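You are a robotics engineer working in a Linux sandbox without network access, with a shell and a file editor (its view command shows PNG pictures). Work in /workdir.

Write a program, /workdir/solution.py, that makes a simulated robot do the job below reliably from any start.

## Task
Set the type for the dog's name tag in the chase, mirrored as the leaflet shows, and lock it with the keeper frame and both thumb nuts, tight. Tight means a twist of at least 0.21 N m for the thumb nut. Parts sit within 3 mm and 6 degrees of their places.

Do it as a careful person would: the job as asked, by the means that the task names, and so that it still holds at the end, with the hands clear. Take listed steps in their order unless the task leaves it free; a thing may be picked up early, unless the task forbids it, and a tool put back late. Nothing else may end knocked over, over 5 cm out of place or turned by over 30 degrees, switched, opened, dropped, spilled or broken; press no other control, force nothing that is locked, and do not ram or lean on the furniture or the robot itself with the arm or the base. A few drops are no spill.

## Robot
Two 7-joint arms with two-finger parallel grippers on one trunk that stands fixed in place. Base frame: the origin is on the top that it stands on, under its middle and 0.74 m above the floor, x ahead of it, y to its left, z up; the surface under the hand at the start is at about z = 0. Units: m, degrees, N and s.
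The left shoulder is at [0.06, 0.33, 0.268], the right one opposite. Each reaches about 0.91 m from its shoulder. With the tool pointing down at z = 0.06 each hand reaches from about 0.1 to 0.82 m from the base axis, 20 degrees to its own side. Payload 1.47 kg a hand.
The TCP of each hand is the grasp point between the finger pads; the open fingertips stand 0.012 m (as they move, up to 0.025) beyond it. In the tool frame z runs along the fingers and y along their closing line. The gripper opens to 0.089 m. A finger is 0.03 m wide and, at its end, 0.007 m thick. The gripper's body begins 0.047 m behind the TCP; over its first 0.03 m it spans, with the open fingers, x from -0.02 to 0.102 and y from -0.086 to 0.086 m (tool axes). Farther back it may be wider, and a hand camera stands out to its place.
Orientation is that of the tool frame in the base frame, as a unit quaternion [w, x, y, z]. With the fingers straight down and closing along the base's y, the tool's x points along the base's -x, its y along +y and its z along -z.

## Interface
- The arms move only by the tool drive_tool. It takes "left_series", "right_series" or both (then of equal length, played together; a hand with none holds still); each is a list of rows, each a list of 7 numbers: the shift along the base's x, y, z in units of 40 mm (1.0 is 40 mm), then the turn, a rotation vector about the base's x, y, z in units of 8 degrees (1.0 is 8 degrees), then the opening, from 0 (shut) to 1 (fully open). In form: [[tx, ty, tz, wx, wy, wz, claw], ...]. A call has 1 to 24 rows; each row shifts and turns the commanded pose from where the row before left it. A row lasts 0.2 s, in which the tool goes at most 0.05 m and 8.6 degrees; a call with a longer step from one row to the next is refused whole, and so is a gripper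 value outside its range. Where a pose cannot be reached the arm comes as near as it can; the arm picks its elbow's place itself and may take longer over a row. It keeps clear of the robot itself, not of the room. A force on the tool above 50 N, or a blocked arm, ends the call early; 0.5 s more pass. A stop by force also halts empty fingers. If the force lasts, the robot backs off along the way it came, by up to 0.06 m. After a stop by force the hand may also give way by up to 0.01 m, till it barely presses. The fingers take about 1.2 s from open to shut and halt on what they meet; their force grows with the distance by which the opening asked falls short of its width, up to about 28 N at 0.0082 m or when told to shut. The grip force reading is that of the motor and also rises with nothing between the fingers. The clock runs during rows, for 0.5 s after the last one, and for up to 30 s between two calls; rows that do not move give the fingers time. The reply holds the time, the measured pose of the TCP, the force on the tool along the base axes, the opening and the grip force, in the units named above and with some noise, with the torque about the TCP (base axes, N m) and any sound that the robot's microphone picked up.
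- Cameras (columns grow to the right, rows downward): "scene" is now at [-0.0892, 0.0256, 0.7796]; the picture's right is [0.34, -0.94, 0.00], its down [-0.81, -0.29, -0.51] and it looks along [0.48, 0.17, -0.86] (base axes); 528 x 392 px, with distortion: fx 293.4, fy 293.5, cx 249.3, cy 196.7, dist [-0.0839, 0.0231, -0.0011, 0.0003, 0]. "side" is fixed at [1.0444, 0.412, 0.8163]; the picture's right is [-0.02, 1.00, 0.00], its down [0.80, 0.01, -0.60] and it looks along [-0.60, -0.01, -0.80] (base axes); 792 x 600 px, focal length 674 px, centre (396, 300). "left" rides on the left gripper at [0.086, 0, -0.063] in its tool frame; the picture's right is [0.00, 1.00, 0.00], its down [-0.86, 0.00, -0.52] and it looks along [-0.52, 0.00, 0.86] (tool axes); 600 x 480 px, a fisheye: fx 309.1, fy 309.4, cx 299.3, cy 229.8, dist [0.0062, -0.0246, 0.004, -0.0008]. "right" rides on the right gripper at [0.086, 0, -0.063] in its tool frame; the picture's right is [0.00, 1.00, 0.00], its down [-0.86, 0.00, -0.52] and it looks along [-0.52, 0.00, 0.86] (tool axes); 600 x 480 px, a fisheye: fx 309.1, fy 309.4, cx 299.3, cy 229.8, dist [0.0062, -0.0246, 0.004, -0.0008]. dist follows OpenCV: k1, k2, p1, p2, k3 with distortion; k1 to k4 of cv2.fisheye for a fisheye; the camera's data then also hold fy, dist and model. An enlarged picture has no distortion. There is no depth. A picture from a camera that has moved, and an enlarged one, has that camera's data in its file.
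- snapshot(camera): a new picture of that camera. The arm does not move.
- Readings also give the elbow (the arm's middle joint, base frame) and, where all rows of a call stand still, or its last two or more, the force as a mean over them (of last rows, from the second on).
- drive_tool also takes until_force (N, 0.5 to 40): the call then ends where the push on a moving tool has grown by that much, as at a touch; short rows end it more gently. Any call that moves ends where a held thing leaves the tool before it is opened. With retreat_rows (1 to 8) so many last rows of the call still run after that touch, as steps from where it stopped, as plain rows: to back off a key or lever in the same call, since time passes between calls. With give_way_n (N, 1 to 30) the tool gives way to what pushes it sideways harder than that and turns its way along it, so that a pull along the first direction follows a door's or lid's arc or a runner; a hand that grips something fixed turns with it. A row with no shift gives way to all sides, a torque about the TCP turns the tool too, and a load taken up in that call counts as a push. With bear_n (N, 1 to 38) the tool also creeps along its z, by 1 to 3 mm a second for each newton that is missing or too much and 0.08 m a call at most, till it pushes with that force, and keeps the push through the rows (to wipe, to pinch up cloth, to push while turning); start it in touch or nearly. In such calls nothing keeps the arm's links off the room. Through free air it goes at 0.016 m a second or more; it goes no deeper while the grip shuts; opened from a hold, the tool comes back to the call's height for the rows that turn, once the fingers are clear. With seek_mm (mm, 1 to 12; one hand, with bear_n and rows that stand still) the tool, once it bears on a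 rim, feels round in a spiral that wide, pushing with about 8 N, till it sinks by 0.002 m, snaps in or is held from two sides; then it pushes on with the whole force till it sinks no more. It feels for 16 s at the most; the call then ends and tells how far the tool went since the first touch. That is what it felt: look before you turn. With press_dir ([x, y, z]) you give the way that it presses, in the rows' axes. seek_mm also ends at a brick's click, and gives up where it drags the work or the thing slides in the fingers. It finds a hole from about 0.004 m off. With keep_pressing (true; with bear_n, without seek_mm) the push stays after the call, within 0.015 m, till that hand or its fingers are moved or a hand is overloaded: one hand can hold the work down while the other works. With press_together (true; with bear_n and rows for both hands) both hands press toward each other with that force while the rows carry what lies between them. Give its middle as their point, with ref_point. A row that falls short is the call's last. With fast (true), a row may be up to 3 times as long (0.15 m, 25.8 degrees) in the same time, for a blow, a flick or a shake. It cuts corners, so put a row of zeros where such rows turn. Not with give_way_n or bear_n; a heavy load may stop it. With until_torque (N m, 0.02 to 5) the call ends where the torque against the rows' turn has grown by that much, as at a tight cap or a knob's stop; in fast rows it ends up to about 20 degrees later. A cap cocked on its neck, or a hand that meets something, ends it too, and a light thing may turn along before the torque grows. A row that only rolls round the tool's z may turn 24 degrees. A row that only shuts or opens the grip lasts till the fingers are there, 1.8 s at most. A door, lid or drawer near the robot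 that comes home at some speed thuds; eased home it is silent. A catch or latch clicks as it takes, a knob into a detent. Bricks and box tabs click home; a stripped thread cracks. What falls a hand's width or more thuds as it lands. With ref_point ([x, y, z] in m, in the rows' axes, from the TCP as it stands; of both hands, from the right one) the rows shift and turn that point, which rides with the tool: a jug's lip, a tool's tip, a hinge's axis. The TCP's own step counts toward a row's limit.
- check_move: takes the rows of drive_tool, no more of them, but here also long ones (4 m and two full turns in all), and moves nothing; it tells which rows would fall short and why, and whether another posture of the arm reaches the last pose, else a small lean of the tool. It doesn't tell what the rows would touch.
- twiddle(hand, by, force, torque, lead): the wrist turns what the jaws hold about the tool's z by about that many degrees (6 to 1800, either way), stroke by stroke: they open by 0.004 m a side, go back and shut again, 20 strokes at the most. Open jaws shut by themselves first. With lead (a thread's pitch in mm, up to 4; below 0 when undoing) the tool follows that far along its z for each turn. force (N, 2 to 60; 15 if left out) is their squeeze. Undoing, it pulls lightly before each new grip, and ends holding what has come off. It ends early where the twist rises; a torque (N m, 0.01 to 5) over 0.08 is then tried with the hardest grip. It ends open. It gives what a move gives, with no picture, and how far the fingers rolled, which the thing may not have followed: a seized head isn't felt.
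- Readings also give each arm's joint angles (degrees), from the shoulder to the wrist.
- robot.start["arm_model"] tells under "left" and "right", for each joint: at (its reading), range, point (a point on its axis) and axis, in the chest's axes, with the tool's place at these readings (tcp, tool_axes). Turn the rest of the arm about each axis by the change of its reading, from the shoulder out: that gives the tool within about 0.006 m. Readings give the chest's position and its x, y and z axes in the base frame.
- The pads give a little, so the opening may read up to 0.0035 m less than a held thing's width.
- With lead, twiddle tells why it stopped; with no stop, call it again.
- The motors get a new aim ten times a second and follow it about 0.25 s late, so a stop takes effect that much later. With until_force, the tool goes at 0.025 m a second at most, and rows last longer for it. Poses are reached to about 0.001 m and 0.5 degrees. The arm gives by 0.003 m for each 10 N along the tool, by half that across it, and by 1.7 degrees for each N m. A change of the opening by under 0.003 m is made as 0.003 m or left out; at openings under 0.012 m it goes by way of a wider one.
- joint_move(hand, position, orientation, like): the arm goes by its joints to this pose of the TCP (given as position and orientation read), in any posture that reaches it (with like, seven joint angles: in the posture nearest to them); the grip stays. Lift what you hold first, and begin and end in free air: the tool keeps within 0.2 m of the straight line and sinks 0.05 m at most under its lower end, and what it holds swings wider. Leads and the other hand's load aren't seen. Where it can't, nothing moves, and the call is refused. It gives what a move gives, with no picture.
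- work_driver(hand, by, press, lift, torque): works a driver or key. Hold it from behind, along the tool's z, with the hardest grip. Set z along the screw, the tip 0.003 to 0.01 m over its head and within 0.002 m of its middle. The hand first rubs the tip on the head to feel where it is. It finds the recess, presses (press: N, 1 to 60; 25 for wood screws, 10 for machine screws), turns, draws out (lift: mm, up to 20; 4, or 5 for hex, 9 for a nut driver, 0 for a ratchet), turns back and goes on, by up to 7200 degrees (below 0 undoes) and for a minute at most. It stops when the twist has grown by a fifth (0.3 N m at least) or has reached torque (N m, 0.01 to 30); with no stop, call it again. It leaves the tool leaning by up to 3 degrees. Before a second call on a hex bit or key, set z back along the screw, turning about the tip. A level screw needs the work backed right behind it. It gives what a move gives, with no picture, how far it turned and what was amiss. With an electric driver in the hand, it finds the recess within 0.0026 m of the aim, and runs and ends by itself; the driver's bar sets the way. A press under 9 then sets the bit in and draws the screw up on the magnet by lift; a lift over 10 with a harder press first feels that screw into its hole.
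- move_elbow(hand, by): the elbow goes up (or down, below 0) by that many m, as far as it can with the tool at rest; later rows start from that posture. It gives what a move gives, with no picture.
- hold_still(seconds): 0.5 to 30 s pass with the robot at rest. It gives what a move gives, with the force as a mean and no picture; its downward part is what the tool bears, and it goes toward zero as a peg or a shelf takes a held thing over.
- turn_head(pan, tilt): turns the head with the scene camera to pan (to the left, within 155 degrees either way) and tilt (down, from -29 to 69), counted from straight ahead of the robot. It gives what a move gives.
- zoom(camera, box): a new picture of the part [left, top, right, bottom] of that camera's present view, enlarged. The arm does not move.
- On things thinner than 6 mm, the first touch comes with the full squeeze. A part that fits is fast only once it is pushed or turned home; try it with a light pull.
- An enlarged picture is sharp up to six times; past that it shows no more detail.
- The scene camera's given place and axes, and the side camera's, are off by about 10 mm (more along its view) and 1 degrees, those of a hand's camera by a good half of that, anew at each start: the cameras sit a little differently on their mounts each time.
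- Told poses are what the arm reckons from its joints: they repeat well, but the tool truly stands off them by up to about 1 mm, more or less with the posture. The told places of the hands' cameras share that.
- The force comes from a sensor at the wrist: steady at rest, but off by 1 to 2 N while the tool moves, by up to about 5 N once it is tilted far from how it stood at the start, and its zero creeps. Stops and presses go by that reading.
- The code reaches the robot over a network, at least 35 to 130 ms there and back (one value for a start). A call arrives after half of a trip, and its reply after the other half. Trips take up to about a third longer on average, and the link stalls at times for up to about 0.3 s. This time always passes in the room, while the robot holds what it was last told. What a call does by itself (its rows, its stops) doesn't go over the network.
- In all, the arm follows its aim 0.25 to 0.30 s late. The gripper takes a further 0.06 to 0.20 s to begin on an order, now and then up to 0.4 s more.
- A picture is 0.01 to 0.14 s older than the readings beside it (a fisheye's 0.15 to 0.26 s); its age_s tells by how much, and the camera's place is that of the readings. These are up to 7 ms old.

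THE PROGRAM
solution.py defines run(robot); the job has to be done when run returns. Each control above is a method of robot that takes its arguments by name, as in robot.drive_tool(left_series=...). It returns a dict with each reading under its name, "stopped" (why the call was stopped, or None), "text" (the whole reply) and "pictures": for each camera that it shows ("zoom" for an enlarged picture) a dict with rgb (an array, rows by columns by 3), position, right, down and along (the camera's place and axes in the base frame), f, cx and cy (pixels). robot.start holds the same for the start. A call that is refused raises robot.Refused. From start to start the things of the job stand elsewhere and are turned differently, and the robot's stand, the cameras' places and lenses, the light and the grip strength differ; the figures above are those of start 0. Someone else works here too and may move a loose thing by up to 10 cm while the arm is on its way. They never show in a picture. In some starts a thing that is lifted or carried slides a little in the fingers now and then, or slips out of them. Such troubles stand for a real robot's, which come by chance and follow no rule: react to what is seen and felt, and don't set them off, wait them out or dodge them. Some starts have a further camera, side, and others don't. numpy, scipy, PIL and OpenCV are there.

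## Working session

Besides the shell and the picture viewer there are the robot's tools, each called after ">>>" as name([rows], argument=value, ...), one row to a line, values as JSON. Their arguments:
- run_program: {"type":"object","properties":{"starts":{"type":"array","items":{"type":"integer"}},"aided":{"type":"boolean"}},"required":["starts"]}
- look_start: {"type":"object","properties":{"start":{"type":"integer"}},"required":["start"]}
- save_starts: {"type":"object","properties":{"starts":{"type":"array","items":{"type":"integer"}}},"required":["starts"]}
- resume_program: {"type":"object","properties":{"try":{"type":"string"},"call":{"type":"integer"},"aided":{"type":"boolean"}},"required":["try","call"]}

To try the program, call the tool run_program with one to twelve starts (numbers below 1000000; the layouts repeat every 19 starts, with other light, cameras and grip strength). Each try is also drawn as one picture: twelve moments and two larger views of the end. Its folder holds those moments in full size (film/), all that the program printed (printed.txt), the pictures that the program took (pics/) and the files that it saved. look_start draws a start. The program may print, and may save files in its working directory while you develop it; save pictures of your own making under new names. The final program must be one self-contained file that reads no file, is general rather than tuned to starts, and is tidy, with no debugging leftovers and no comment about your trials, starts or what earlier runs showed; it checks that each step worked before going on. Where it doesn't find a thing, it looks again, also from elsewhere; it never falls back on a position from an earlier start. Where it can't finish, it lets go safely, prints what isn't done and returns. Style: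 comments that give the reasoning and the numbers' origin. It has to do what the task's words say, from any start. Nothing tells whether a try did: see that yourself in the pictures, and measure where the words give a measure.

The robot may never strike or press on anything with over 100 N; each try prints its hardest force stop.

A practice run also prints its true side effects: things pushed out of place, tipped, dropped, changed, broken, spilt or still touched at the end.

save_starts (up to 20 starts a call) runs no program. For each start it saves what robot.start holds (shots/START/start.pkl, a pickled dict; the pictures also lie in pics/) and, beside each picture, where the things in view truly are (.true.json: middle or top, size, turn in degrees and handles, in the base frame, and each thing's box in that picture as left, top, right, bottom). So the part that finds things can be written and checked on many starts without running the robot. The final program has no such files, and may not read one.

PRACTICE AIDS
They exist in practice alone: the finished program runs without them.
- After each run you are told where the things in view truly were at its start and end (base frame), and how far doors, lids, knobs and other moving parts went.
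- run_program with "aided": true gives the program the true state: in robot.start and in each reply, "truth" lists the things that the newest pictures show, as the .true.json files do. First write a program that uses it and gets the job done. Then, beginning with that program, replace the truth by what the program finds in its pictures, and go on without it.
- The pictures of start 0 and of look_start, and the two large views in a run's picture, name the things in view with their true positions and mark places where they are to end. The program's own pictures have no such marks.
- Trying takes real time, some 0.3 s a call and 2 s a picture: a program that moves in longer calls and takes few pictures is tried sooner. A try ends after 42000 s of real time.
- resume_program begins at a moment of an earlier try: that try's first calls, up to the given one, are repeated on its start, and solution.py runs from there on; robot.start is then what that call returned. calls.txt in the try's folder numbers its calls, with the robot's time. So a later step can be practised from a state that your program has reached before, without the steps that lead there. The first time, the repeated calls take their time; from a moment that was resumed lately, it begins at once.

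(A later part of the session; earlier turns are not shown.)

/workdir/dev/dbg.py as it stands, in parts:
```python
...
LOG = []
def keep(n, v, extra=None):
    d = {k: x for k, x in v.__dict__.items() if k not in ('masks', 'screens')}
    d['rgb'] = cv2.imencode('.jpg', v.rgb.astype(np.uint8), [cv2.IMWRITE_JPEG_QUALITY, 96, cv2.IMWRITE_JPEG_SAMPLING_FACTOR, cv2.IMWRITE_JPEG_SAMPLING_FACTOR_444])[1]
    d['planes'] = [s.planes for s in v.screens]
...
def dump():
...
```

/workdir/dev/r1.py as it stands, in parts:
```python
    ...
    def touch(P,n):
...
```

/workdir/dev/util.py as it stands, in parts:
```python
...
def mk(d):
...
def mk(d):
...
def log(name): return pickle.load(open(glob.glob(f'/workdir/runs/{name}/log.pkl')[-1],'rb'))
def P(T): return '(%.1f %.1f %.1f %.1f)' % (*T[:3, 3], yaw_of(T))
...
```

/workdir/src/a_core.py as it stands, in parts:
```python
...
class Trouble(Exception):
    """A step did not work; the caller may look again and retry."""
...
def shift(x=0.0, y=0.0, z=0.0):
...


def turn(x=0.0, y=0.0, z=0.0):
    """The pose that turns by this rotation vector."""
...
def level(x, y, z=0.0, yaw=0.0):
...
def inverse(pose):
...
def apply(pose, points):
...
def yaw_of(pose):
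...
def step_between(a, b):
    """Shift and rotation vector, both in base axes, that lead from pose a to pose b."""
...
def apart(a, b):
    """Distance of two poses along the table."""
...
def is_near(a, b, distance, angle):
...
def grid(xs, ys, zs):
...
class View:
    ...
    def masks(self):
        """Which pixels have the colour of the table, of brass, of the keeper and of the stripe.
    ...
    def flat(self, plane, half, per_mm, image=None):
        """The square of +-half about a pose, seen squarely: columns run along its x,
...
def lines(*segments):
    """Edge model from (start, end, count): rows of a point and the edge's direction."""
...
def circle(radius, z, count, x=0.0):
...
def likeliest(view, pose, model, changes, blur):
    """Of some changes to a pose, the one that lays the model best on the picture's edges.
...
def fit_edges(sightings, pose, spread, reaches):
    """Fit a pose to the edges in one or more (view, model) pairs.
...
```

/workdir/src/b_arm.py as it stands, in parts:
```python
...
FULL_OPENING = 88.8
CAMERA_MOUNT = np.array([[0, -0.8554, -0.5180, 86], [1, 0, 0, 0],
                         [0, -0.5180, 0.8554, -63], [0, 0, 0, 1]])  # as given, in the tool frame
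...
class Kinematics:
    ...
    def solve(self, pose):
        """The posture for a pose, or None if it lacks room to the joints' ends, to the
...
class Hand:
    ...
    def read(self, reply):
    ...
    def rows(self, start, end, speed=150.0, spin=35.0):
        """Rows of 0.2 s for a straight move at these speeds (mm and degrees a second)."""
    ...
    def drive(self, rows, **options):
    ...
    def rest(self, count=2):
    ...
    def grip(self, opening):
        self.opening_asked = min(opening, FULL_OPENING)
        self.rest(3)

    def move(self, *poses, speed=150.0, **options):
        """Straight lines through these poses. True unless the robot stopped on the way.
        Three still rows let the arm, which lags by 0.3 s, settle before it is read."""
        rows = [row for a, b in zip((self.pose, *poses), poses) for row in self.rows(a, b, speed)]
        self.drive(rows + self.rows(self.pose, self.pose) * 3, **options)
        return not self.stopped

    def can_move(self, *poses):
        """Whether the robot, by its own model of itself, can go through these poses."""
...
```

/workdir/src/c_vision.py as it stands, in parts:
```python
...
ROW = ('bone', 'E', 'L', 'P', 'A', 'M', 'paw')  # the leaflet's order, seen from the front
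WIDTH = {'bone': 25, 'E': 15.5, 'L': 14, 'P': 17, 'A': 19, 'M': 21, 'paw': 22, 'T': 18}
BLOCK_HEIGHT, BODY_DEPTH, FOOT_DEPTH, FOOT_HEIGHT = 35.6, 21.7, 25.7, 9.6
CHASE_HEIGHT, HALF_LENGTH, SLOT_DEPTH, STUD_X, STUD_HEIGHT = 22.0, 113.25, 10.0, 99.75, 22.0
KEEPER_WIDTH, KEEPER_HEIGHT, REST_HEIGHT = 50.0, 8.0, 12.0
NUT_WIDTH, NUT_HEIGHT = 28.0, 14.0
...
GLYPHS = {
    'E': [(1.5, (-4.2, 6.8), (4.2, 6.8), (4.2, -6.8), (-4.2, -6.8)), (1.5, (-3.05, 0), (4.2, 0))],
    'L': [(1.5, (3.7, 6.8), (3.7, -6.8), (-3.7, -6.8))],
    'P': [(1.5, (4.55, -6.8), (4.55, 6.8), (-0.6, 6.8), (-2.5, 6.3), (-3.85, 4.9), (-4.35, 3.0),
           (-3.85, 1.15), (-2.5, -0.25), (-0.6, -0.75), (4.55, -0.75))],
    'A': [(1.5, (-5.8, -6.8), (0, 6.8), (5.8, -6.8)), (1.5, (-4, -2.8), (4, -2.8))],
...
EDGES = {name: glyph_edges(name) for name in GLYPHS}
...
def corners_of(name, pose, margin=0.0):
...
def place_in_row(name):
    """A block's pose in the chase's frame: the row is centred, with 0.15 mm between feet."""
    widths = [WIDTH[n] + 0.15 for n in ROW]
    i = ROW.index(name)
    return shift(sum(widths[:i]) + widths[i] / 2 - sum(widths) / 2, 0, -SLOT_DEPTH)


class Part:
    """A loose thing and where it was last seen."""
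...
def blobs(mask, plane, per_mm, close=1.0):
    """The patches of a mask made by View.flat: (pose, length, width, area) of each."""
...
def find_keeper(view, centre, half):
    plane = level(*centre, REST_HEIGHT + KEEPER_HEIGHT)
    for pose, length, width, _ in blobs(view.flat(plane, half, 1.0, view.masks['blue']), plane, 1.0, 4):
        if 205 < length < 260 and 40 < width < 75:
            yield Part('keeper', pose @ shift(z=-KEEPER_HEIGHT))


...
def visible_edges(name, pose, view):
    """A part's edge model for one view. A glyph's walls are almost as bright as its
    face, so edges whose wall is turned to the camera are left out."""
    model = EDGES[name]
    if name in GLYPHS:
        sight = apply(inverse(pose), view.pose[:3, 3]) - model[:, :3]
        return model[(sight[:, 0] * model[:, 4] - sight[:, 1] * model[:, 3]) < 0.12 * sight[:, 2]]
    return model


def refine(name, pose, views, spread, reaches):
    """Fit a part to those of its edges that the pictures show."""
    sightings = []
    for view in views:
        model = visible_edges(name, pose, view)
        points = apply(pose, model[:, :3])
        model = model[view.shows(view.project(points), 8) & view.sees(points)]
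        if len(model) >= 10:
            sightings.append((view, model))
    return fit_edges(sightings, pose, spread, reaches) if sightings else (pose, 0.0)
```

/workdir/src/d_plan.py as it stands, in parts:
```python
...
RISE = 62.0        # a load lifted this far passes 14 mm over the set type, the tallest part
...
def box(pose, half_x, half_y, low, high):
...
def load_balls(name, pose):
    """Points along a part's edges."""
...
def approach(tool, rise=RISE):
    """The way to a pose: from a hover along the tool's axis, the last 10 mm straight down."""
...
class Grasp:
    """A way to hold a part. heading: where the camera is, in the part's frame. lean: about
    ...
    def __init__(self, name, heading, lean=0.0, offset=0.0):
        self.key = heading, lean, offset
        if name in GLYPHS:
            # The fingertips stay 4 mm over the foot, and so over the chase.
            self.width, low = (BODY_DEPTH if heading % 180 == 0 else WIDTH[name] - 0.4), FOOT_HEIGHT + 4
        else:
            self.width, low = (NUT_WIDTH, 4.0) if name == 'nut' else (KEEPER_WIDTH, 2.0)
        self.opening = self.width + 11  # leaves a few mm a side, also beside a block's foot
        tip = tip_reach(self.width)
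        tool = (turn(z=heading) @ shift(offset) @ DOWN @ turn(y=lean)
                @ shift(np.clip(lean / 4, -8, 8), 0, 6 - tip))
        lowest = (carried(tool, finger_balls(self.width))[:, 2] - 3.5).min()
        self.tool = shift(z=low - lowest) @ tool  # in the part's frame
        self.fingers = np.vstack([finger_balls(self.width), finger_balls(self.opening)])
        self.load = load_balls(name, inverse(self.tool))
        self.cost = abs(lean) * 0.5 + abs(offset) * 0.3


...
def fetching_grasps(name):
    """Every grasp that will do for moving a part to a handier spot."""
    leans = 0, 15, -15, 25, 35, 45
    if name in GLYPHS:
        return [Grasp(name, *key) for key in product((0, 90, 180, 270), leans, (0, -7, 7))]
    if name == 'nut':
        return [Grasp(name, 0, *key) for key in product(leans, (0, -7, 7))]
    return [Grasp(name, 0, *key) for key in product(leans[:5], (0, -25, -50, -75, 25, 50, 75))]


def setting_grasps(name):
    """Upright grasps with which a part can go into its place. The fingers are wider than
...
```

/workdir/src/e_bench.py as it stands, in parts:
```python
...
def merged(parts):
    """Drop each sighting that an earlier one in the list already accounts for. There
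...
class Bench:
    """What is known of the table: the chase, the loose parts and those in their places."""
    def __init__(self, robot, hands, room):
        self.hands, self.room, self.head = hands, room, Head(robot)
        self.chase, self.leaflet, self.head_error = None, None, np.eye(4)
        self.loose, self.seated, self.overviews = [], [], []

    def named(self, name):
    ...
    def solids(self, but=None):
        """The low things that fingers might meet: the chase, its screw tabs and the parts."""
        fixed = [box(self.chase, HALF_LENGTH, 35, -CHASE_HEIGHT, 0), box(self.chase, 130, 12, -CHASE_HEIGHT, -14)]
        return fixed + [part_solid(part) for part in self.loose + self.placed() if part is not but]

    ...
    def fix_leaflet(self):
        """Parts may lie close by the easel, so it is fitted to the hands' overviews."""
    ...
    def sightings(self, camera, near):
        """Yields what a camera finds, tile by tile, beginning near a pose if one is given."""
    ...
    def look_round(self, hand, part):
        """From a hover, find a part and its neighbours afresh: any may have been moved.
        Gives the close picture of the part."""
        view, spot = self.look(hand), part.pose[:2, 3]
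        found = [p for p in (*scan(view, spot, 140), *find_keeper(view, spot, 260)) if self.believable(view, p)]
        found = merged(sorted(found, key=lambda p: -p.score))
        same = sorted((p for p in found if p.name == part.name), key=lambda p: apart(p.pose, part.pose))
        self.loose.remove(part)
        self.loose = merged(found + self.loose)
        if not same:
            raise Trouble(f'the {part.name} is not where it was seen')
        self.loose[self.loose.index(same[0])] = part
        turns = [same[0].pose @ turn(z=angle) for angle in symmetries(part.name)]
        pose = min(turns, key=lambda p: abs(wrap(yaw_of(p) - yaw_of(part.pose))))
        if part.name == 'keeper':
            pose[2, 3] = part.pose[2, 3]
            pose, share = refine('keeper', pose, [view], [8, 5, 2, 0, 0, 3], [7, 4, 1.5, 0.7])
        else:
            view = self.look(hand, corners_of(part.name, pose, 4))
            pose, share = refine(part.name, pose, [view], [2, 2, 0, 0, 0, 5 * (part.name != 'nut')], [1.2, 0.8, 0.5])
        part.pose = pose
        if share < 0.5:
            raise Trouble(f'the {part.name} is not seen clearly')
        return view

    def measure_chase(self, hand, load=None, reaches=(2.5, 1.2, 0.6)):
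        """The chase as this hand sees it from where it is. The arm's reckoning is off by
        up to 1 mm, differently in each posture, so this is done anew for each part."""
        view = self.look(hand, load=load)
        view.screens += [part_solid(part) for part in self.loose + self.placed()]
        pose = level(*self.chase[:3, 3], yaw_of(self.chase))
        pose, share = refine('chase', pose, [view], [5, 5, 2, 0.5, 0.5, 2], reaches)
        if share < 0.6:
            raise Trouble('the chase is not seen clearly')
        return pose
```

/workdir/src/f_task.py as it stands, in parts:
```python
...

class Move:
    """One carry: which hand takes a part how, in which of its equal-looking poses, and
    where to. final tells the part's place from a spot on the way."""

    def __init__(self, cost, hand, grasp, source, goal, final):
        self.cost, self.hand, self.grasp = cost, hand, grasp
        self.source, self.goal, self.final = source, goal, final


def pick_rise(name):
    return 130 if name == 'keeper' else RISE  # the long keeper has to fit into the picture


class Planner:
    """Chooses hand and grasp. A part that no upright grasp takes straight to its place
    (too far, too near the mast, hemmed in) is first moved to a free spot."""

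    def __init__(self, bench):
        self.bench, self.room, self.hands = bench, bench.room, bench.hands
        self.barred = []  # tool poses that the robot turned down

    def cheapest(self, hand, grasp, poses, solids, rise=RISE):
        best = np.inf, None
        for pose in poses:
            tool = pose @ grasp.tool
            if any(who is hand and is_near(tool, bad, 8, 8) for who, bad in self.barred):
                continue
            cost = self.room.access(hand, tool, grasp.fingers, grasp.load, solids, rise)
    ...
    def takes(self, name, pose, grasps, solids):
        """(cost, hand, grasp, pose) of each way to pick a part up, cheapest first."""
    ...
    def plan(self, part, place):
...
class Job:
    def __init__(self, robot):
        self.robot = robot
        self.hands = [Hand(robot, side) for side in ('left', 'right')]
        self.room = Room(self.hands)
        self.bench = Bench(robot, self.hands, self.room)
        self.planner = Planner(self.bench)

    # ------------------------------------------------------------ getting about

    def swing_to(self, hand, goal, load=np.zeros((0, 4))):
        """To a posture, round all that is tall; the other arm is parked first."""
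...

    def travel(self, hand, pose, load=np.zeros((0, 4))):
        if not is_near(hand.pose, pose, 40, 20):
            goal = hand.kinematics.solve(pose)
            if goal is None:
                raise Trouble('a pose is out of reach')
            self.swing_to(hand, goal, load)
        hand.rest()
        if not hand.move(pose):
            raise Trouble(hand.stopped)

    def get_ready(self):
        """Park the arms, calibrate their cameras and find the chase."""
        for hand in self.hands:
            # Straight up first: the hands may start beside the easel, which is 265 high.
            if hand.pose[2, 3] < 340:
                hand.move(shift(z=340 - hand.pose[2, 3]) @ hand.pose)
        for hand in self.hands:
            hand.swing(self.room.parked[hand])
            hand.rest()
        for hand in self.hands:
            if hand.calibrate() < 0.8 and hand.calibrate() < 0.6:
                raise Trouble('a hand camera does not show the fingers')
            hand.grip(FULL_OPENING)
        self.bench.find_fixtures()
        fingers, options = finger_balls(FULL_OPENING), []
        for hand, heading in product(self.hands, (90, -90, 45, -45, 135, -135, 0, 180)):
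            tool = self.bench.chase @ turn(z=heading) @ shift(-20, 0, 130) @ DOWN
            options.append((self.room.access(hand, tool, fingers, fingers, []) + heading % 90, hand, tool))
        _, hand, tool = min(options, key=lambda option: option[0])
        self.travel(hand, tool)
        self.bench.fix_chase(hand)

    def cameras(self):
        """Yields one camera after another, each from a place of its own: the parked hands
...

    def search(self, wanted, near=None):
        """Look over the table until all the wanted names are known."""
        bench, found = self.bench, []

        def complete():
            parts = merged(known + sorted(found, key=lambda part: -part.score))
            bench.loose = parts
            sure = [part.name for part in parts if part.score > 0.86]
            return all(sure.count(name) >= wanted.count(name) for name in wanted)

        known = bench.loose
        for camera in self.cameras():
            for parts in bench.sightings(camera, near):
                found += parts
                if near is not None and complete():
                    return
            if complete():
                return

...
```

View /workdir/dev/v.png

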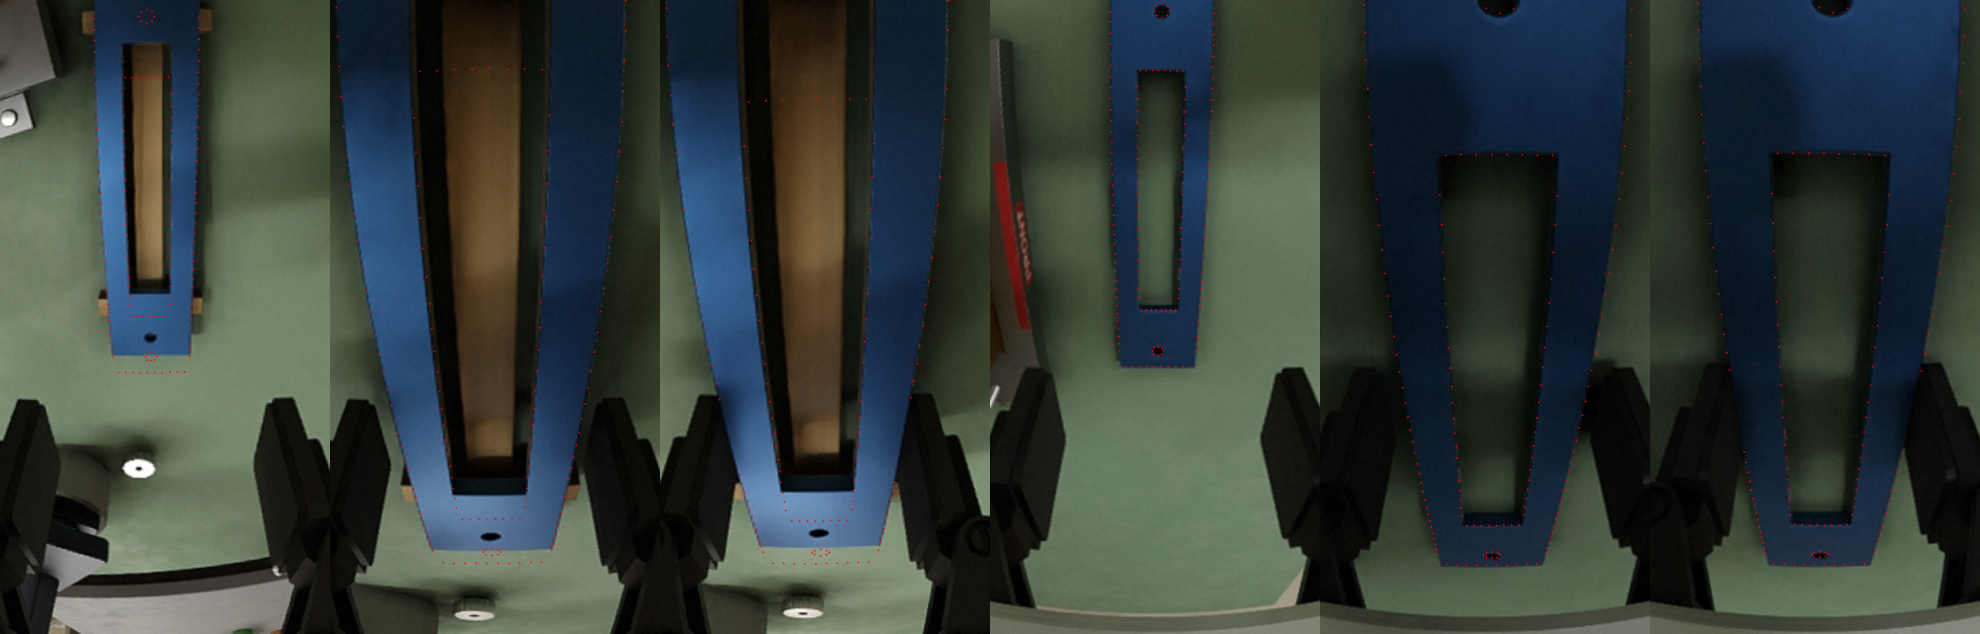

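```bash
cd /workdir && python3 - <<'E'
def sub(p,*pairs):
    s=open(p).read()
    for a,b in pairs:
        assert s.count(a)==1,(p,a,s.count(a)); s=s.replace(a,b)
    open(p,'w').write(s)
sub('src/b_arm.py',
('''        self.opening_asked = min(opening, FULL_OPENING)
        self.rest(3)
''','''        if opening != self.opening_asked:
            self.opening_asked = opening
            self.rest()
'''),
('''        Three still rows let the arm, which lags by 0.3 s, settle before it is read."""''','''        Two still rows let the arm, which lags by 0.3 s, settle before it is read."""'''),
('''self.rows(self.pose, self.pose) * 3, **options)
        return not self.stopped
''','''self.rows(self.pose, self.pose) * 2, **options)
        return not self.stopped

    def roll(self, angle, spin=115.0, sink=0.0, **options):
        """Turn the upright tool clockwise, as seen from above; joint 7 falls by as much."""
        count = int(abs(angle) / spin / 0.2) + 1
        axis = self.pose[:3, 2] / count
        row = [*(axis * sink / 40), *(axis * angle / 8), self.opening_asked / FULL_OPENING]
        self.drive([[float(v) for v in row]] * count + self.rows(self.pose, self.pose) * 2, **options)
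'''))
sub('src/c_vision.py',
('''CHASE_HEIGHT, HALF_LENGTH, SLOT_DEPTH, STUD_X, STUD_HEIGHT = 22.0, 113.25, 10.0, 99.75, 22.0
''','''CHASE_HEIGHT, HALF_LENGTH, SLOT_LENGTH, SLOT_DEPTH = 22.0, 113.25, 135.5, 10.0
STUD_X, STUD_HEIGHT, PITCH = 99.75, 22.0, 1.0
'''),
('''    """A block's pose in the chase's frame: the row is centred, with 0.15 mm between feet."""
    widths = [WIDTH[n] + 0.15 for n in ROW]
    i = ROW.index(name)
    return shift(sum(widths[:i]) + widths[i] / 2 - sum(widths) / 2, 0, -SLOT_DEPTH)
''','''    """A block's pose in the chase's frame. The row is packed from the slot's left end,
    which leaves 2 mm of play for the last block."""
    before = sum(WIDTH[other] for other in ROW[:ROW.index(name)])
    return shift(before + WIDTH[name] / 2 - SLOT_LENGTH / 2, 0, -SLOT_DEPTH)
'''),
('''    plane = level(*centre, REST_HEIGHT + KEEPER_HEIGHT)
    for pose, length, width, _ in blobs(view.flat(plane, half, 1.0, view.masks['blue']), plane, 1.0, 4):
        if 205 < length < 260 and 40 < width < 75:
            yield Part('keeper', pose @ shift(z=-KEEPER_HEIGHT))
''','''    """The keeper is the one long blue thing. An end may be out of sight, so its edges
    decide where it lies along its length, and whether on its rest or on the table."""
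    plane = level(*centre, REST_HEIGHT + KEEPER_HEIGHT)
    for pose, length, width, _ in blobs(view.flat(plane, half, 1.0, view.masks['blue']), plane, 1.0, 4):
        if 150 < length < 260 and 40 < width < 75:
            slack = max(HALF_LENGTH - length / 2, 0) + 16
            eye = apply(inverse(pose), view.pose[:3, 3])
            changes = [shift(x, y, -KEEPER_HEIGHT) @ shift(*(-eye * drop / eye[2]))
                       for x, y, drop in grid(np.arange(-slack, slack, 1.5), [-4, -2, 0, 2, 4], [0, REST_HEIGHT])]
            yield Part('keeper', likeliest(view, pose, EDGES['keeper'], changes, 0.8), 1.0 if length > 205 else 0.9)
'''),
('''    model = EDGES[name]
    if name in GLYPHS:''','''    if name == 'stud':  # its flat end, 4 mm across, and its two flanks
        x, y, _ = apply(inverse(pose), view.pose[:3, 3])
        flanks = [3 * side * np.array([-y, x]) / np.hypot(x, y) for side in (-1, 1)]
        return np.vstack([circle(2, STUD_HEIGHT, 20), lines(*[((*f, 10), (*f, 19), 14) for f in flanks])])
    model = EDGES[name]
    if name in GLYPHS:'''),
('''    return fit_edges(sightings, pose, spread, reaches) if sightings else (pose, 0.0)''',
'''    return fit_edges(sightings, pose, spread, reaches) if sightings else (pose, 0.0)


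def pinpoint(name, pose, view, reach):
    """Fit an upright part of known height that lies within reach of a pose."""
    ticks = np.arange(-reach, reach + 0.1, 0.5)
    pose = likeliest(view, pose, visible_edges(name, pose, view), [shift(*d) for d in grid(ticks, ticks, [0])], 0.3)
    return refine(name, pose, [view], [1, 1, 0, 0, 0, 3 * (name not in ('nut', 'stud'))], [0.9, 0.5])


def track(name, tool, held, view):
    """Fit a part that may have slid between the pads: along them, or round the closing line."""
    pad = shift(z=16)
    changes = [inverse(held) @ shift(x, 0, z) @ pad @ turn(y=pitch) @ inverse(pad) @ held
               for x, z, pitch in grid(np.arange(-5, 5.1, 0.5), range(-4, 13), range(-20, 21, 2))]
    pose = likeliest(view, tool @ held, visible_edges(name, tool @ held, view), changes, 0.4)
    across = np.abs(held[1, :3]).round()
    return refine(name, pose, [view], [*(3 - 2.7 * across), *(4 * across)], [1.4, 0.8, 0.5])'''))
sub('src/d_plan.py',
("(NUT_WIDTH, 4.0) if name == 'nut'","(NUT_WIDTH, 5.0) if name == 'nut'"),
("        self.key = heading, lean, offset\n","        self.name, self.key = name, (heading, lean, offset)\n"),
("    leans = 0, 15, -15, 25, 35, 45\n","    leans = 0, 15, -15, 25, -25, 35, -33, 45\n"),
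("product(leans[:5], (0, -25","product((0, 15, -15, 25, 35), (0, -25"),
)
sub('src/e_bench.py',
("self.loose, self.seated, self.overviews = [], [], []","self.loose, self.seated, self.overviews, self.rest = [], [], [], []"),
("        return fixed + [part_solid","        return fixed + self.rest + [part_solid"),
('''        if part.name == 'keeper':
            pose[2, 3] = part.pose[2, 3]
            pose, share = refine('keeper', pose, [view], [8, 5, 2, 0, 0, 3], [7, 4, 1.5, 0.7])
''','''        if part.name == 'keeper':
            pose, share = refine('keeper', pose, [view], [3, 3, 3, 0, 0, 2], [3, 1.5, 0.7])
'''),
('''    def measure_chase(self, hand, load=None, reaches=(2.5, 1.2, 0.6)):
        """The chase as this hand sees it from where it is. The arm's reckoning is off by
        up to 1 mm, differently in each posture, so this is done anew for each part."""''',
'''    def note_rest(self):
        """The keeper's rest, two bars and a spine, is an obstacle that stays behind."""
        for keeper in self.named('keeper'):
            self.rest = [box(keeper.pose @ shift(x), half_x, half_y, -REST_HEIGHT, 0)
                         for x, half_x, half_y in ((-82, 8, 34), (82, 8, 34), (0, 82, 10))]

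    def measure_chase(self, hand, load=None, along=0.0, reaches=(2.5, 1.2, 0.6)):
        """The chase as this hand sees it from where it is, truest at x = along. The arm's
        reckoning is off by up to 1 mm, differently in each posture, so this is done anew for
        each part. The fit may tilt, as the camera's own tilt is known to 0.5 degrees only."""'''),
('''        pose = level(*self.chase[:3, 3], yaw_of(self.chase))
        pose, share = refine('chase', pose, [view]''','''        pose, share = refine('chase', self.chase, [view]'''),
('''            raise Trouble('the chase is not seen clearly')
        return pose''','''            raise Trouble('the chase is not seen clearly')
        return level(*apply(pose, [along, 0, 0]), yaw_of(pose)) @ shift(-along)'''))
s=open('src/f_task.py').read()
a=s.index('class Move:'); b=s.index('def pick_rise')
s=s[:a]+'''class Move:
    """One carry: which hand takes a part how, in which of its equal-looking poses, and
    where to. final tells the part's place from a spot on the way. Once the part is gripped,
    held is its pose in the tool frame."""

    def __init__(self, cost, hand, grasp, source, goal, final):
        self.cost, self.hand, self.grasp, self.name = cost, hand, grasp, grasp.name
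        self.source, self.goal, self.final = source, goal, final
        self.held = None

    @property
    def pose(self):
        return self.hand.pose @ self.held

    @property
    def load(self):
        return load_balls(self.name, self.held)

    @property
    def is_gripped(self):
        return self.held is not None and self.hand.opening > self.grasp.width - 4

    def tool(self, pose):
        return pose @ inverse(self.held)


'''+s[b:]
a=s.index('    def travel(self'); b=s.index('    def get_ready')
s=s[:a]+'''    def travel(self, hand, pose, load=np.zeros((0, 4))):
        if is_near(hand.pose, pose, 40, 20):
            if not hand.move(pose):
                raise Trouble(hand.stopped)
            return
        goal = hand.kinematics.solve(pose)
        if goal is None:
            raise Trouble('a pose is out of reach')
        self.swing_to(hand, goal, load)
        hand.rest()

'''+s[b:]
s=s.replace("        self.planner = Planner(self.bench)\n","        self.planner = Planner(self.bench)\n        self.move = None  # the carry under way\n")
a=s.index('    def search(self')
s=s[:a]+'''    def search(self, wanted, near=None, least=1):
        """Look over the table, with at least so many cameras, until the wanted names are known."""
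        bench, known, found = self.bench, self.bench.loose, []

        def complete():
            bench.loose = merged(known + sorted(found, key=lambda part: -part.score))
            sure = [part.name for part in bench.loose if part.score > 0.86]
            return all(sure.count(name) >= wanted.count(name) for name in wanted)

        for count, camera in enumerate(self.cameras(), 1):
            for parts in bench.sightings(camera, near):
                found += parts
                if near is not None and complete():
                    return
            if complete() and count >= least:
                return

    def survey(self):
        self.search([name for name, _ in STEPS], least=4)
        self.bench.fix_leaflet()
        self.bench.note_rest()

    # ------------------------------------------------------------ taking and carrying

    def line_up(self, part, place):
        """Hover over a part in the grasp that suits where it really is."""
        view, looked_with = None, None
        for _ in range(6):
            move = self.planner.plan(part, place)
            hand, way = move.hand, approach(move.source @ move.grasp.tool, pick_rise(part.name))
            if hand is looked_with and is_near(hand.pose, way[0], 25, 15):
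                if hand.can_move(*way):
                    return move, view
                self.planner.barred.append((hand, way[-1]))
                continue
            hand.grip(move.grasp.opening)
            try:
                self.travel(hand, way[0])
            except self.robot.Refused:
                self.planner.barred.append((hand, way[-1]))
                continue
            view, looked_with = self.bench.look_round(hand, part), hand
        raise Trouble(f'no grasp of the {part.name} holds up to a closer look')

    def close_look(self, hand, name, pose, margin=4):
        return self.bench.look(hand, None if name == 'keeper' else corners_of(name, pose, margin))

    def pick(self, part, move, first_view):
        """Take a part from its hover and lift it."""
        hand, grasp, name = move.hand, move.grasp, move.name
        hand.grip(grasp.opening)
        way = approach(move.source @ grasp.tool, pick_rise(name))
        if not hand.move(*way, until_force=5):
            self.planner.barred.append((hand, way[-1]))
            raise Trouble(f'the fingers met something on their way to the {name}')
        # Two views from different heights tell how high the part is by the arm's reckoning.
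        spin = 2 * (name != 'nut')
        views = [first_view, self.close_look(hand, name, move.source)]
        pose, share = refine(name, move.source, views, [2, 2, 2, 0, 0, spin], [1.4, 0.8, 0.5])
        say('  at grasp', P(move.source), P(pose), round(share, 2))
        if share < 0.55:
            raise Trouble(f'the {name} is not between the fingers')
        hand.move(pose @ grasp.tool, speed=20)
        hand.grip(0)
        pose, share = refine(name, pose, [self.close_look(hand, name, pose)], [1, 1, 0, 0, 0, spin], [1.2, 0.8, 0.5])
        say('  gripped', hand.opening, P(grasp.tool @ inverse(hand.pose) @ pose), round(share, 2))
        if abs(hand.opening - grasp.width + 1.5) > 3.5 or share < 0.5:
            raise Trouble(f'the {name} was not gripped squarely')
        move.held = inverse(hand.pose) @ pose
        self.bench.loose.remove(part)
        hover, above, _ = approach(hand.pose, pick_rise(name))
        if not hand.move(above, hover, speed=80):
            raise Trouble(hand.stopped)
        self.check_hold(move)

    def check_hold(self, move):
        """Follow the part if it has slid in the fingers. True if it has not."""
        hand, name, pose = move.hand, move.name, move.pose
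        if not move.is_gripped:
            raise Trouble(f'the {name} slipped out of the fingers')
        view = self.close_look(hand, name, pose, 8)
        seen, share = refine(name, pose, [view], [1, 1, 0, 0, 0, name != 'nut'], [1.2, 0.8, 0.5])
        if share > 0.65 and is_near(seen, pose, 0.45, 1):
            return True
        say('  hold?', hand.opening, P(inverse(pose) @ seen), round(share, 2))
        seen, share = track(name, hand.pose, move.held, view)
        say('  tracked', np.r_[step_between(move.held, inverse(hand.pose) @ seen)], round(share, 2))
        if share < 0.55:
            raise Trouble(f'the {name} has slid far in the fingers')
        move.held = inverse(hand.pose) @ seen
        return False

    def put_down(self, move, goal):
        """Stand the part on the table, by touch."""
        hand = move.hand
        self.travel(hand, approach(move.tool(goal))[0], move.load)
        self.check_hold(move)
        hover, above, tool = approach(move.tool(goal))
        if hand.move(hover, above, until_force=4):
            hand.move(shift(z=-4) @ tool, speed=10, until_force=3)
        say('  down', bool(hand.stopped), P(move.pose))
        if move.pose[2, 3] > goal[2, 3] + 4:
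            raise Trouble(f'something lies where the {move.name} was to stand')
        self.bench.loose.append(Part(move.name, goal))
        self.release(move)

    def release(self, move, rise=RISE):
        hand, move.held = move.hand, None
        hand.grip(move.grasp.opening)
        hover, above, _ = approach(hand.pose, rise)
        hand.move(above, hover)

    # ------------------------------------------------------------ setting

    def look_at_place(self, move, place, offset):
        """Bring the part to an offset from its place, and measure from there both how it
        is held and where the chase is. Gives the chase's pose."""
        hand, bench = move.hand, self.bench
        self.travel(hand, move.tool(bench.chase @ shift(*offset) @ place), move.load)
        self.check_hold(move)
        chase = bench.measure_chase(hand, Part(move.name, move.pose), place[0, 3])
        say('  chase', P(chase))
        return chase

    def lower_into(self, move, chase, place, start, depth, force):
        """Lower the part from a height above its place till it touches, and try again a
        little aside if that is more than depth too high: the arm sticks by up to 0.5 mm."""
        hand = move.hand
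        for i, (dx, dy) in enumerate([(0, 0), (0, 0), (0, 0.9), (0, -0.9), (-0.9, 0), (0.9, 0)]):
            while not hand.move(move.tool(chase @ shift(dx, dy, start) @ place), until_force=5) or not self.check_hold(move):
                if hand.stopped:
                    raise Trouble(f'the {move.name} met something above its place')
            give = {'give_way_n': 2} if i else {}
            hand.move(move.tool(chase @ shift(dx, dy, -depth) @ place), speed=12, until_force=force, **give)
            self.check_hold(move)
            miss = inverse(chase @ place) @ move.pose
            say('  in', bool(hand.stopped), P(miss), hand.force)
            if abs(miss[2, 3]) < depth and miss[2, 2] > np.cos(np.radians(1.5)):
                return
            hand.move(shift(z=start - miss[2, 3]) @ hand.pose, speed=30)
        raise Trouble(f'the {move.name} does not go into its place')

    def set_block(self, move, place):
        """Each block goes into the free part of the slot and is slid up to its neighbour."""
        hand, name = move.hand, move.name
        aside = 1.5 if name == ROW[-1] else 3.0
        chase = self.look_at_place(move, place, (3, 0, RISE))
        if not hand.move(*[move.tool(chase @ shift(3, 0, z) @ place) for z in (RISE, SLOT_DEPTH + 4)], until_force=4):
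            raise Trouble(f'the {name} met something above its place')
        chase = self.bench.measure_chase(hand, Part(name, move.pose), place[0, 3])
        say('  chase', P(chase))
        self.lower_into(move, chase, shift(aside) @ place, SLOT_DEPTH + 4, 2.5, 7)
        if name != ROW[-1]:
            hand.move(shift(*(chase[:3, :3] @ [-aside - 2, 0, 0.4])) @ hand.pose, speed=6, until_force=5)
            say('  slid', bool(hand.stopped), P(inverse(place) @ inverse(chase) @ move.pose))
        self.release(move)
        seen, share = pinpoint(name, chase @ place, self.close_look(hand, name, chase @ place), 3)
        say('  set', P(inverse(chase @ place) @ seen), round(share, 2))
        if share < 0.6 or not is_near(seen, chase @ place, 3, 4):
            raise Trouble(f'the {name} does not sit in its place')

    def set_keeper(self, move, place):
        """The keeper would hide the chase, so that is measured from beside it."""
        hand, start = move.hand, BLOCK_HEIGHT - SLOT_DEPTH + 6
        self.look_at_place(move, place, (0, 45, RISE))
        chase = self.look_at_place(move, place, (0, 45, start))
        self.lower_into(move, chase, shift(-0.3) @ place, start, 2.5, 5)
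        self.release(move, 100)
        seen, share = refine('keeper', chase @ place, [self.bench.look(hand)], [1, 1, 1, 0, 0, 1], [1.5, 0.8, 0.5])
        say('  set', P(inverse(chase @ place) @ seen), round(share, 2))
        if share < 0.55 or not is_near(seen, chase @ place, 2.5, 2):
            raise Trouble('the keeper does not lie flat on the chase')

    def find_stud(self, move, place):
        """The stud's foot, from two pictures taken 40 mm apart with the nut in the hand."""
        hand, views = move.hand, []
        stud = self.bench.chase @ shift(place[0, 3])
        over = move.tool(self.bench.chase @ shift(z=36) @ place)
        self.travel(hand, shift(z=RISE - 36) @ over, move.load)
        for side in (-20, 20):
            hand.move(over @ shift(y=side))
            views.append(self.bench.look(hand, apply(stud, grid([-11, 11], [-11, 11], [6, STUD_HEIGHT + 2]))))
            stud, share = pinpoint('stud', stud, views[-1], 5)
            say('  stud', P(stud), round(share, 2))
        stud, share = refine('stud', stud, views, [2, 2, 3, 0, 0, 0], [1.2, 0.6, 0.3])
        say('  stud', P(stud), round(share, 2))
        if share < 0.6:
            raise Trouble('the stud is not seen clearly')
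        return stud

    def set_nut(self, move, place):
        """The nut's bore slips 6.5 mm over the stud's tip before the thread takes."""
        stud = self.find_stud(move, place)
        on_tip = shift(z=STUD_HEIGHT - 6.5) @ turn(z=yaw_of(place))
        self.lower_into(move, stud, on_tip, 11, 3, 4)
        move.held = None
        self.screw_down(move.hand, move.grasp, stud)

    def screw_down(self, hand, grasp, stud):
        """Turn the nut down in strokes of joint 7's whole range. The fingers open by only
        2.5 mm a side, so that they pass the end block, and are centred anew for each stroke."""
        nut, seated = hand.pose @ inverse(grasp.tool), False
        for _ in range(14):
            gap = nut[2, 3] - stud[2, 3] - KEEPER_HEIGHT
            if not seated:
                # A stop takes 0.3 s and the twist grows by 0.015 N m a degree: slow near the end.
                angle = hand.joints[6] + STROKE
                hand.roll(angle, 115 if gap > 2.5 else 40, PITCH * angle / 360, until_torque=0.1, give_way_n=2)
                seated = bool(hand.stopped)
            twist = self.tighten(hand) if seated else 0
            seated = twist > 0.1
            hand.grip(NUT_WIDTH + 5)
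            if twist < TIGHT:
                hand.roll(hand.joints[6] - STROKE)
            nut = level(*nut[:3, 3], yaw_of(hand.pose))
            nut, share = refine('nut', nut, [self.close_look(hand, 'nut', nut)], [2, 2, 2, 0, 0, 0], [2.5, 1.4, 0.8, 0.5])
            say('  stroke', P(inverse(stud) @ nut), round(share, 2), round(twist, 2), hand.joints[6])
            if share < 0.5 or apart(nut, stud) > 4:
                raise Trouble('the nut is not on its stud')
            if twist >= TIGHT:
                hand.move(shift(z=RISE) @ hand.pose)
                if nut[2, 3] - stud[2, 3] - KEEPER_HEIGHT > 2.5:
                    raise Trouble('the nut is stiff before it is down on the keeper')
                return
            hand.move(nut @ grasp.tool, speed=20)
            hand.grip(0)
        raise Trouble('the nut does not come tight')

    @staticmethod
    def tighten(hand):
        """Turn on in small steps while the wrist has room. Gives the twist reached."""
        twist = 0.0
        for _ in range(14):
            if twist >= TIGHT or hand.joints[6] < -STROKE - 8:
                break
            hand.roll(4)
            twist = hand.torque[2]
        return twist

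    # ------------------------------------------------------------ the whole

    def recover(self):
        """After a trouble: put down what is still held, or else open and draw back."""
        move = self.move
        if move is None:
            return
        say('  recover', move.hand.opening, P(move.hand.pose))
        snap(self)
        if move.is_gripped:
            hand = move.hand
            hand.move(shift(z=max(CHASE_HEIGHT + 35 - move.pose[2, 3], 0)) @ hand.pose, speed=40)
            self.put_down(move, move.source)
        elif move.hand.pose[2, 3] < 110:
            self.release(move)
        self.move = None

    def install(self, name, place):
        bench, near = self.bench, self.bench.chase
        for _ in range(8):
            try:
                self.recover()
                if not bench.named(name):
                    self.search([name], near)
                if not bench.named(name):
                    say('  NOT FOUND')
                    break
                part = min(bench.named(name), key=lambda p: apart(p.pose, bench.chase @ place))
                near = part.pose
                self.move, view = move, _ = self.line_up(part, place)
                say(name, move.hand.side, move.grasp.key, round(move.cost), move.final)
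                self.pick(part, move, view)
                if move.final:
                    setter = {'keeper': self.set_keeper, 'nut': self.set_nut}.get(name, self.set_block)
                    setter(move, inverse(bench.chase) @ move.goal)
                    bench.seated.append(Part(name, place))
                else:
                    self.put_down(move, move.goal)
                self.move = None
                if move.final:
                    return
            except (Trouble, self.robot.Refused) as trouble:
                print(f'{name}: {trouble}')
        raise Trouble(f'the {name} could not be put in its place')

    def park(self):
        for hand in self.hands:
            self.swing_to(hand, self.room.parked[hand])


STROKE = 160  # joint 7 ends at 175 either way
TIGHT = 0.35  # N m: the 0.21 asked for, the sensor's 0.04 of creep and a margin
STEPS = [*((name, place_in_row(name)) for name in ROW), ('keeper', shift()),
         ('nut', shift(-STUD_X, 0, KEEPER_HEIGHT)), ('nut', shift(STUD_X, 0, KEEPER_HEIGHT))]
'''
open('src/f_task.py','w').write(s)
E
cat >> dev/dbg.py <<'E'
def snap(job): pass
E
cat > dev/r5.py <<'E'
import traceback, sys, io
def run(robot):
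    global say
    t=time.time(); out=open('say.txt','w'); now=[0]; calls=[0]
    def say(*a): print('[%d %.0fs L%d]'%(calls[0],now[0],len(LOG)),*a,file=out,flush=True)
    class Spy:
        Refused=robot.Refused; start=robot.start
        def __getattr__(s,k):
            def f(**kw):
                calls[0]+=1; r=getattr(robot,k)(**kw); now[0]=r.get('time_s',now[0])
                for key in r:
                    if 'sound' in key or 'heard' in key: say('  SOUND',k,key,r[key])
                if r.get('stopped') and 'as much as was asked' not in r['stopped'] and 'amount asked' not in r['stopped']: say('  STOP',k,r['stopped'][:150])
                return r
            return f
    _look=Bench.look
    def look(self,hand,points=None,load=None):
        v=_look(self,hand,points,load); keep(sys._getframe(1).f_code.co_name+'/'+sys._getframe(2).f_code.co_name,v,hand.pose); return v
    Bench.look=look
    _init=Trouble.__init__
    def init(s,*a): _init(s,*a); say('  TROUBLE',*a)
    Trouble.__init__=init
    try:
        j=Job(Spy()); j.get_ready(); say('chase',P(j.bench.chase),P(j.bench.leaflet),[(inverse(CAMERA_MOUNT)@h.mount)[:3,3] for h in j.hands])
        j.survey(); say(P(j.bench.leaflet),[(p.name,P(p.pose),round(p.score,2)) for p in j.bench.loose])
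        for name,place in STEPS: j.install(name,place)
        j.park(); print('DONE')
    except Exception: traceback.print_exc(file=sys.stdout,limit=-3)
    finally: dump(); print('real',round(time.time()-t))
E
dev/build.sh dev/dbg.py dev/r5.py; cd dev; cat > t.py <<'E'
from util import *
import time
L=log('016_start3')
for i in (64,68):
    v=mk(L[i][1]); t=time.time()
    for p in find_keeper(v,L[i][2][:2,3],260):
        print(P(p.pose),p.score,time.time()-t); q,s=refine('keeper', p.pose, [v], [3, 3, 3, 0, 0, 2], [3, 1.5, 0.7]); print(P(q),s)
for i,name,g in [(5,'bone',Grasp('bone',0)),(70,'keeper',Grasp('keeper',0)),(79,'nut',Grasp('nut',0)),(14,'E',setting_grasps('E')[0])]:
    n,d,T=L[i]; v=mk(d); held=inverse(g.tool)
    for ch in (shift(),shift(1,0,-3)@turn(y=-5),shift(-2,0,-6)@turn(y=12)):
        t=time.time(); q,s=track(name,T,ch@held,v); print(n,name,np.r_[step_between(held,inverse(T)@q)],round(s,2),round(time.time()-t,1))
E
python3 t.py; python3 plan_all.py 3 1
```

```text
(283.9 73.9 12.0 32.9) 1.0 0.11183023452758789
(282.6 73.5 11.2 33.0) 0.95
(268.5 310.1 0.0 44.6) 1.0 0.08324050903320312
(268.3 309.9 0.2 44.6) 0.9867549668874173
close_look/check_hold bone [-1.27 -0.14  0.72  0.   -1.05 -0.  ] 0.98 0.3
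close_look/check_hold bone [-1.3  -0.14  0.74  0.   -1.05 -0.  ] 0.98 0.4
close_look/check_hold bone [-1.27 -0.14  0.73 -0.   -1.05 -0.  ] 0.98 0.5
close_look/pick keeper [ 1.11  0.05  0.43 -0.   -0.82 -0.  ] 0.96 0.7
close_look/pick keeper [ 1.09  0.06  0.44  0.   -0.82 -0.  ] 0.95 0.5
close_look/pick keeper [ 1.11  0.05  0.43 -0.   -0.82 -0.  ] 0.96 0.5
close_look/check_hold nut [ 1.29 -0.05 -1.89  0.   -0.48  0.  ] 0.98 0.4
close_look/check_hold nut [ 1.27 -0.05 -1.88  0.   -0.49 -0.  ] 0.98 0.3
close_look/check_hold nut [ 1.26 -0.05 -1.87 -0.   -0.5   0.  ] 0.98 0.3
close_look/check_hold E [ 0.08 -0.05 -0.79 -0.   -0.35  0.  ] 1.0 0.4
close_look/check_hold E [ 0.09 -0.05 -0.79  0.   -0.34 -0.  ] 1.0 0.4
close_look/check_hold E [ 0.1  -0.05 -0.79  0.   -0.33 -0.  ] 1.0 0.4
== 3 start gaps [388. 463.] [118. 141.] | bone l 29 r11 | E l 38 r11 | L l 39 r11 | P l 38 r11 | A l 38 r11 | M l 37 r11 | paw l 37 r11 | keeper l 34 r11 | nut l 25 r11 | nut r 38 rp111 (0, -33, 7)-> | nut r 25 r21 11s
== 1 start gaps [83. 97.] [359. 420.] | bone l 16 r12 (0, -15, 0)-> | bone l 29 r11 | E l 42 r22 (180, 0, 7)-> | E l 38 r11 | L l 16 r12 (180, -15, 0)-> | L l 39 r11 | P l 66 r22 | A l 38 r11 | M l 50 r22 (270, 45, -7)-> | M l 37 r11 | paw l 37 r11 | keeper r 8 rp112 (0, 0, 0)-> | keeper l 34 rp211 | nut l 25 r11 | nut l 25 r11 33s
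```

>>> run_program(starts=[22,23,27])

```text
start 22: the program ran to its end; ended at 202 s after 314 calls; force stops 0; side effects: none; picture: runs/021_start22/film.png
truly, at the start (base frame, m): paw block middle [0.453, 0.1, 0.018], turned -123.0 degrees; letter m block middle [0.511, 0.527, 0.018], turned 106.0 degrees; letter a block middle [0.346, 0.352, 0.018], turned -105.0 degrees; letter p block middle [0.434, 0.191, 0.018], turned 139.0 degrees; letter l block middle [0.74, 0.354, 0.018], turned 35.0 degrees; letter e block middle [0.486, 0.453, 0.018], turned 141.0 degrees; bone block middle [0.561, 0.325, 0.018], turned 9.0 degrees; keeper frame middle [0.286, 0.075, 0.016], turned -147.0 degrees; thumb nut middle [0.334, -0.09, 0.007], turned 101.0 degrees; thumb nut middle [0.074, -0.046, 0.007], turned -141.0 degrees; leaflet middle [0.629, 0.022, 0.133], turned -136.0 degrees; frame rest middle [0.286, 0.075, 0.006], turned -147.0 degrees
truly, at the end (base frame, m): paw block middle [0.453, 0.1, 0.018], turned -123.0 degrees; letter m block middle [0.511, 0.527, 0.018], turned 106.0 degrees; letter a block middle [0.346, 0.352, 0.018], turned -105.0 degrees; letter p block middle [0.434, 0.191, 0.018], turned 139.0 degrees; letter l block middle [0.74, 0.354, 0.018], turned 35.0 degrees; letter e block middle [0.486, 0.453, 0.018], turned 141.0 degrees; bone block middle [0.401, 0.285, 0.03], turned -135.0 degrees; keeper frame middle [0.286, 0.075, 0.016], turned -147.0 degrees; thumb nut middle [0.334, -0.09, 0.007], turned 101.0 degrees; thumb nut middle [0.074, -0.046, 0.007], turned -141.0 degrees; frame rest middle [0.286, 0.075, 0.006], turned -147.0 degrees; letter t block middle [0.646, 0.396, 0.018], turned -133.0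 degrees; leaflet middle [0.629, 0.022, 0.133], turned -136.0 degrees; leather name tag middle [0.8, 0.317, 0.002], turned -129.0 degrees
bone: the bone is not between the fingers
E: no hand can take the E where it is
E: no hand can take the E where it is
E: no hand can take the E where it is
E: no hand can take the E where it is
E: no hand can take the E where it is
E: no hand can take the E where it is
E: no hand can take the E where it is
E: no hand can take the E where it is
Traceback (most recent call last):
  File "solution.py", line 1680, in run
    for name,place in STEPS: j.install(name,place)
                             ~~~~~~~~~^^^^^^^^^^^^
  File "solution.py", line 1627, in install
    raise Trouble(f'the {name} could not be put in its place')
<run_path>.Trouble: the E could not be put in its place
real 442

start 23: the program ran to its end; ended at 248 s after 263 calls; force stops 0; side effects: none; picture: runs/021_start23/film.png
truly, at the start (base frame, m): paw block middle [0.255, -0.001, 0.018], turned 0.0 degrees; letter m block middle [0.208, -0.162, 0.018], turned 60.0 degrees; letter a block middle [0.322, 0.06, 0.018], turned -34.0 degrees; letter p block middle [0.373, 0.035, 0.018], turned -141.0 degrees; letter l block middle [0.429, 0.017, 0.018], turned -108.0 degrees; letter e block middle [0.416, -0.159, 0.018], turned -50.0 degrees; bone block middle [0.325, 0.003, 0.018], turned 98.0 degrees; keeper frame middle [0.814, -0.008, 0.016], turned -34.0 degrees; thumb nut middle [0.727, -0.191, 0.007], turned -145.0 degrees; thumb nut middle [0.49, 0.039, 0.007], turned -136.0 degrees; letter t block middle [0.213, 0.027, 0.018], turned 2.0 degrees; leaflet middle [0.623, 0.222, 0.133], turned -1.0 degrees; leather name tag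 middle [0.16, 0.192, 0.002], turned 6.0 degrees; frame rest middle [0.814, -0.008, 0.006], turned -34.0 degrees
truly, at the end (base frame, m): paw block middle [0.255, -0.001, 0.018], turned 0.0 degrees; letter m block middle [0.553, -0.068, 0.03], turned 0.0 degrees; letter a block middle [0.533, -0.068, 0.03], turned 0.0 degrees; letter p block middle [0.515, -0.068, 0.03], turned 0.0 degrees; letter l block middle [0.5, -0.068, 0.03], turned 0.0 degrees; letter e block middle [0.485, -0.068, 0.03], turned 0.0 degrees; bone block middle [0.465, -0.068, 0.03], turned 180.0 degrees; keeper frame middle [0.814, -0.008, 0.016], turned -34.0 degrees; thumb nut middle [0.727, -0.191, 0.007], turned -145.0 degrees; thumb nut middle [0.49, 0.039, 0.007], turned -136.0 degrees; frame rest middle [0.814, -0.008, 0.006], turned -34.0 degrees; leaflet middle [0.623, 0.222, 0.133], turned -1.0 degrees; letter t block middle [0.213, 0.027, 0.018], turned 2.0 degrees
paw: no hand can take the paw where it is
paw: no hand can take the paw where it is
paw: no hand can take the paw where it is
paw: no hand can take the paw where it is
paw: no hand can take the paw where it is
paw: no hand can take the paw where it is
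paw: no hand can take the paw where it is
paw: no hand can take the paw where it is
Traceback (most recent call last):
  File "solution.py", line 1680, in run
    for name,place in STEPS: j.install(name,place)
                             ~~~~~~~~~^^^^^^^^^^^^
  File "solution.py", line 1627, in install
    raise Trouble(f'the {name} could not be put in its place')
<run_path>.Trouble: the paw could not be put in its place
real 429

start 27: the program ran to its end; ended at 603 s after 593 calls; force stops 0; side effects: none; picture: runs/021_start27/film.png
truly, at the start (base frame, m): paw block middle [0.061, -0.1, 0.018], turned 136.0 degrees; letter m block middle [0.471, -0.316, 0.018], turned -125.0 degrees; letter a block middle [0.381, -0.006, 0.018], turned -33.0 degrees; letter p block middle [0.288, 0.078, 0.018], turned 27.0 degrees; letter l block middle [0.405, -0.133, 0.018], turned 19.0 degrees; letter e block middle [0.127, -0.062, 0.018], turned -10.0 degrees; bone block middle [0.292, -0.299, 0.018], turned 176.0 degrees; keeper frame middle [0.663, -0.277, 0.016], turned -49.0 degrees; thumb nut middle [0.436, -0.464, 0.007], turned 62.0 degrees; thumb nut middle [0.433, -0.052, 0.007], turned 46.0 degrees; leaflet middle [0.599, 0.016, 0.133], turned -48.0 degrees; frame rest middle [0.663, -0.277, 0.006], turned -49.0 degrees; letter t block middle [0.17, 0.081, 0.018], turned -43.0 degrees; leather name tag middle [0.249, 0.235, 0.002], turned -39.0 degrees
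truly, at the end (base frame, m): 
nut: stopped (right hand): the held thing left the tool; the commanded pose is now the measured one
nut: the nut does not come tight
nut: stopped in row 6 (left hand): the held thing left the tool; the commanded pose is now the measured one
nut: the nut is not where it was seen
nut: the nut is not where it was seen
nut: the nut is not where it was seen
nut: the nut is not where it was seen
nut: the nut is not where it was seen
Traceback (most recent call last):
  File "solution.py", line 1680, in run
    for name,place in STEPS: j.install(name,place)
                             ~~~~~~~~~^^^^^^^^^^^^
  File "solution.py", line 1627, in install
    raise Trouble(f'the {name} could not be put in its place')
<run_path>.Trouble: the nut could not be put in its place
real 914
```

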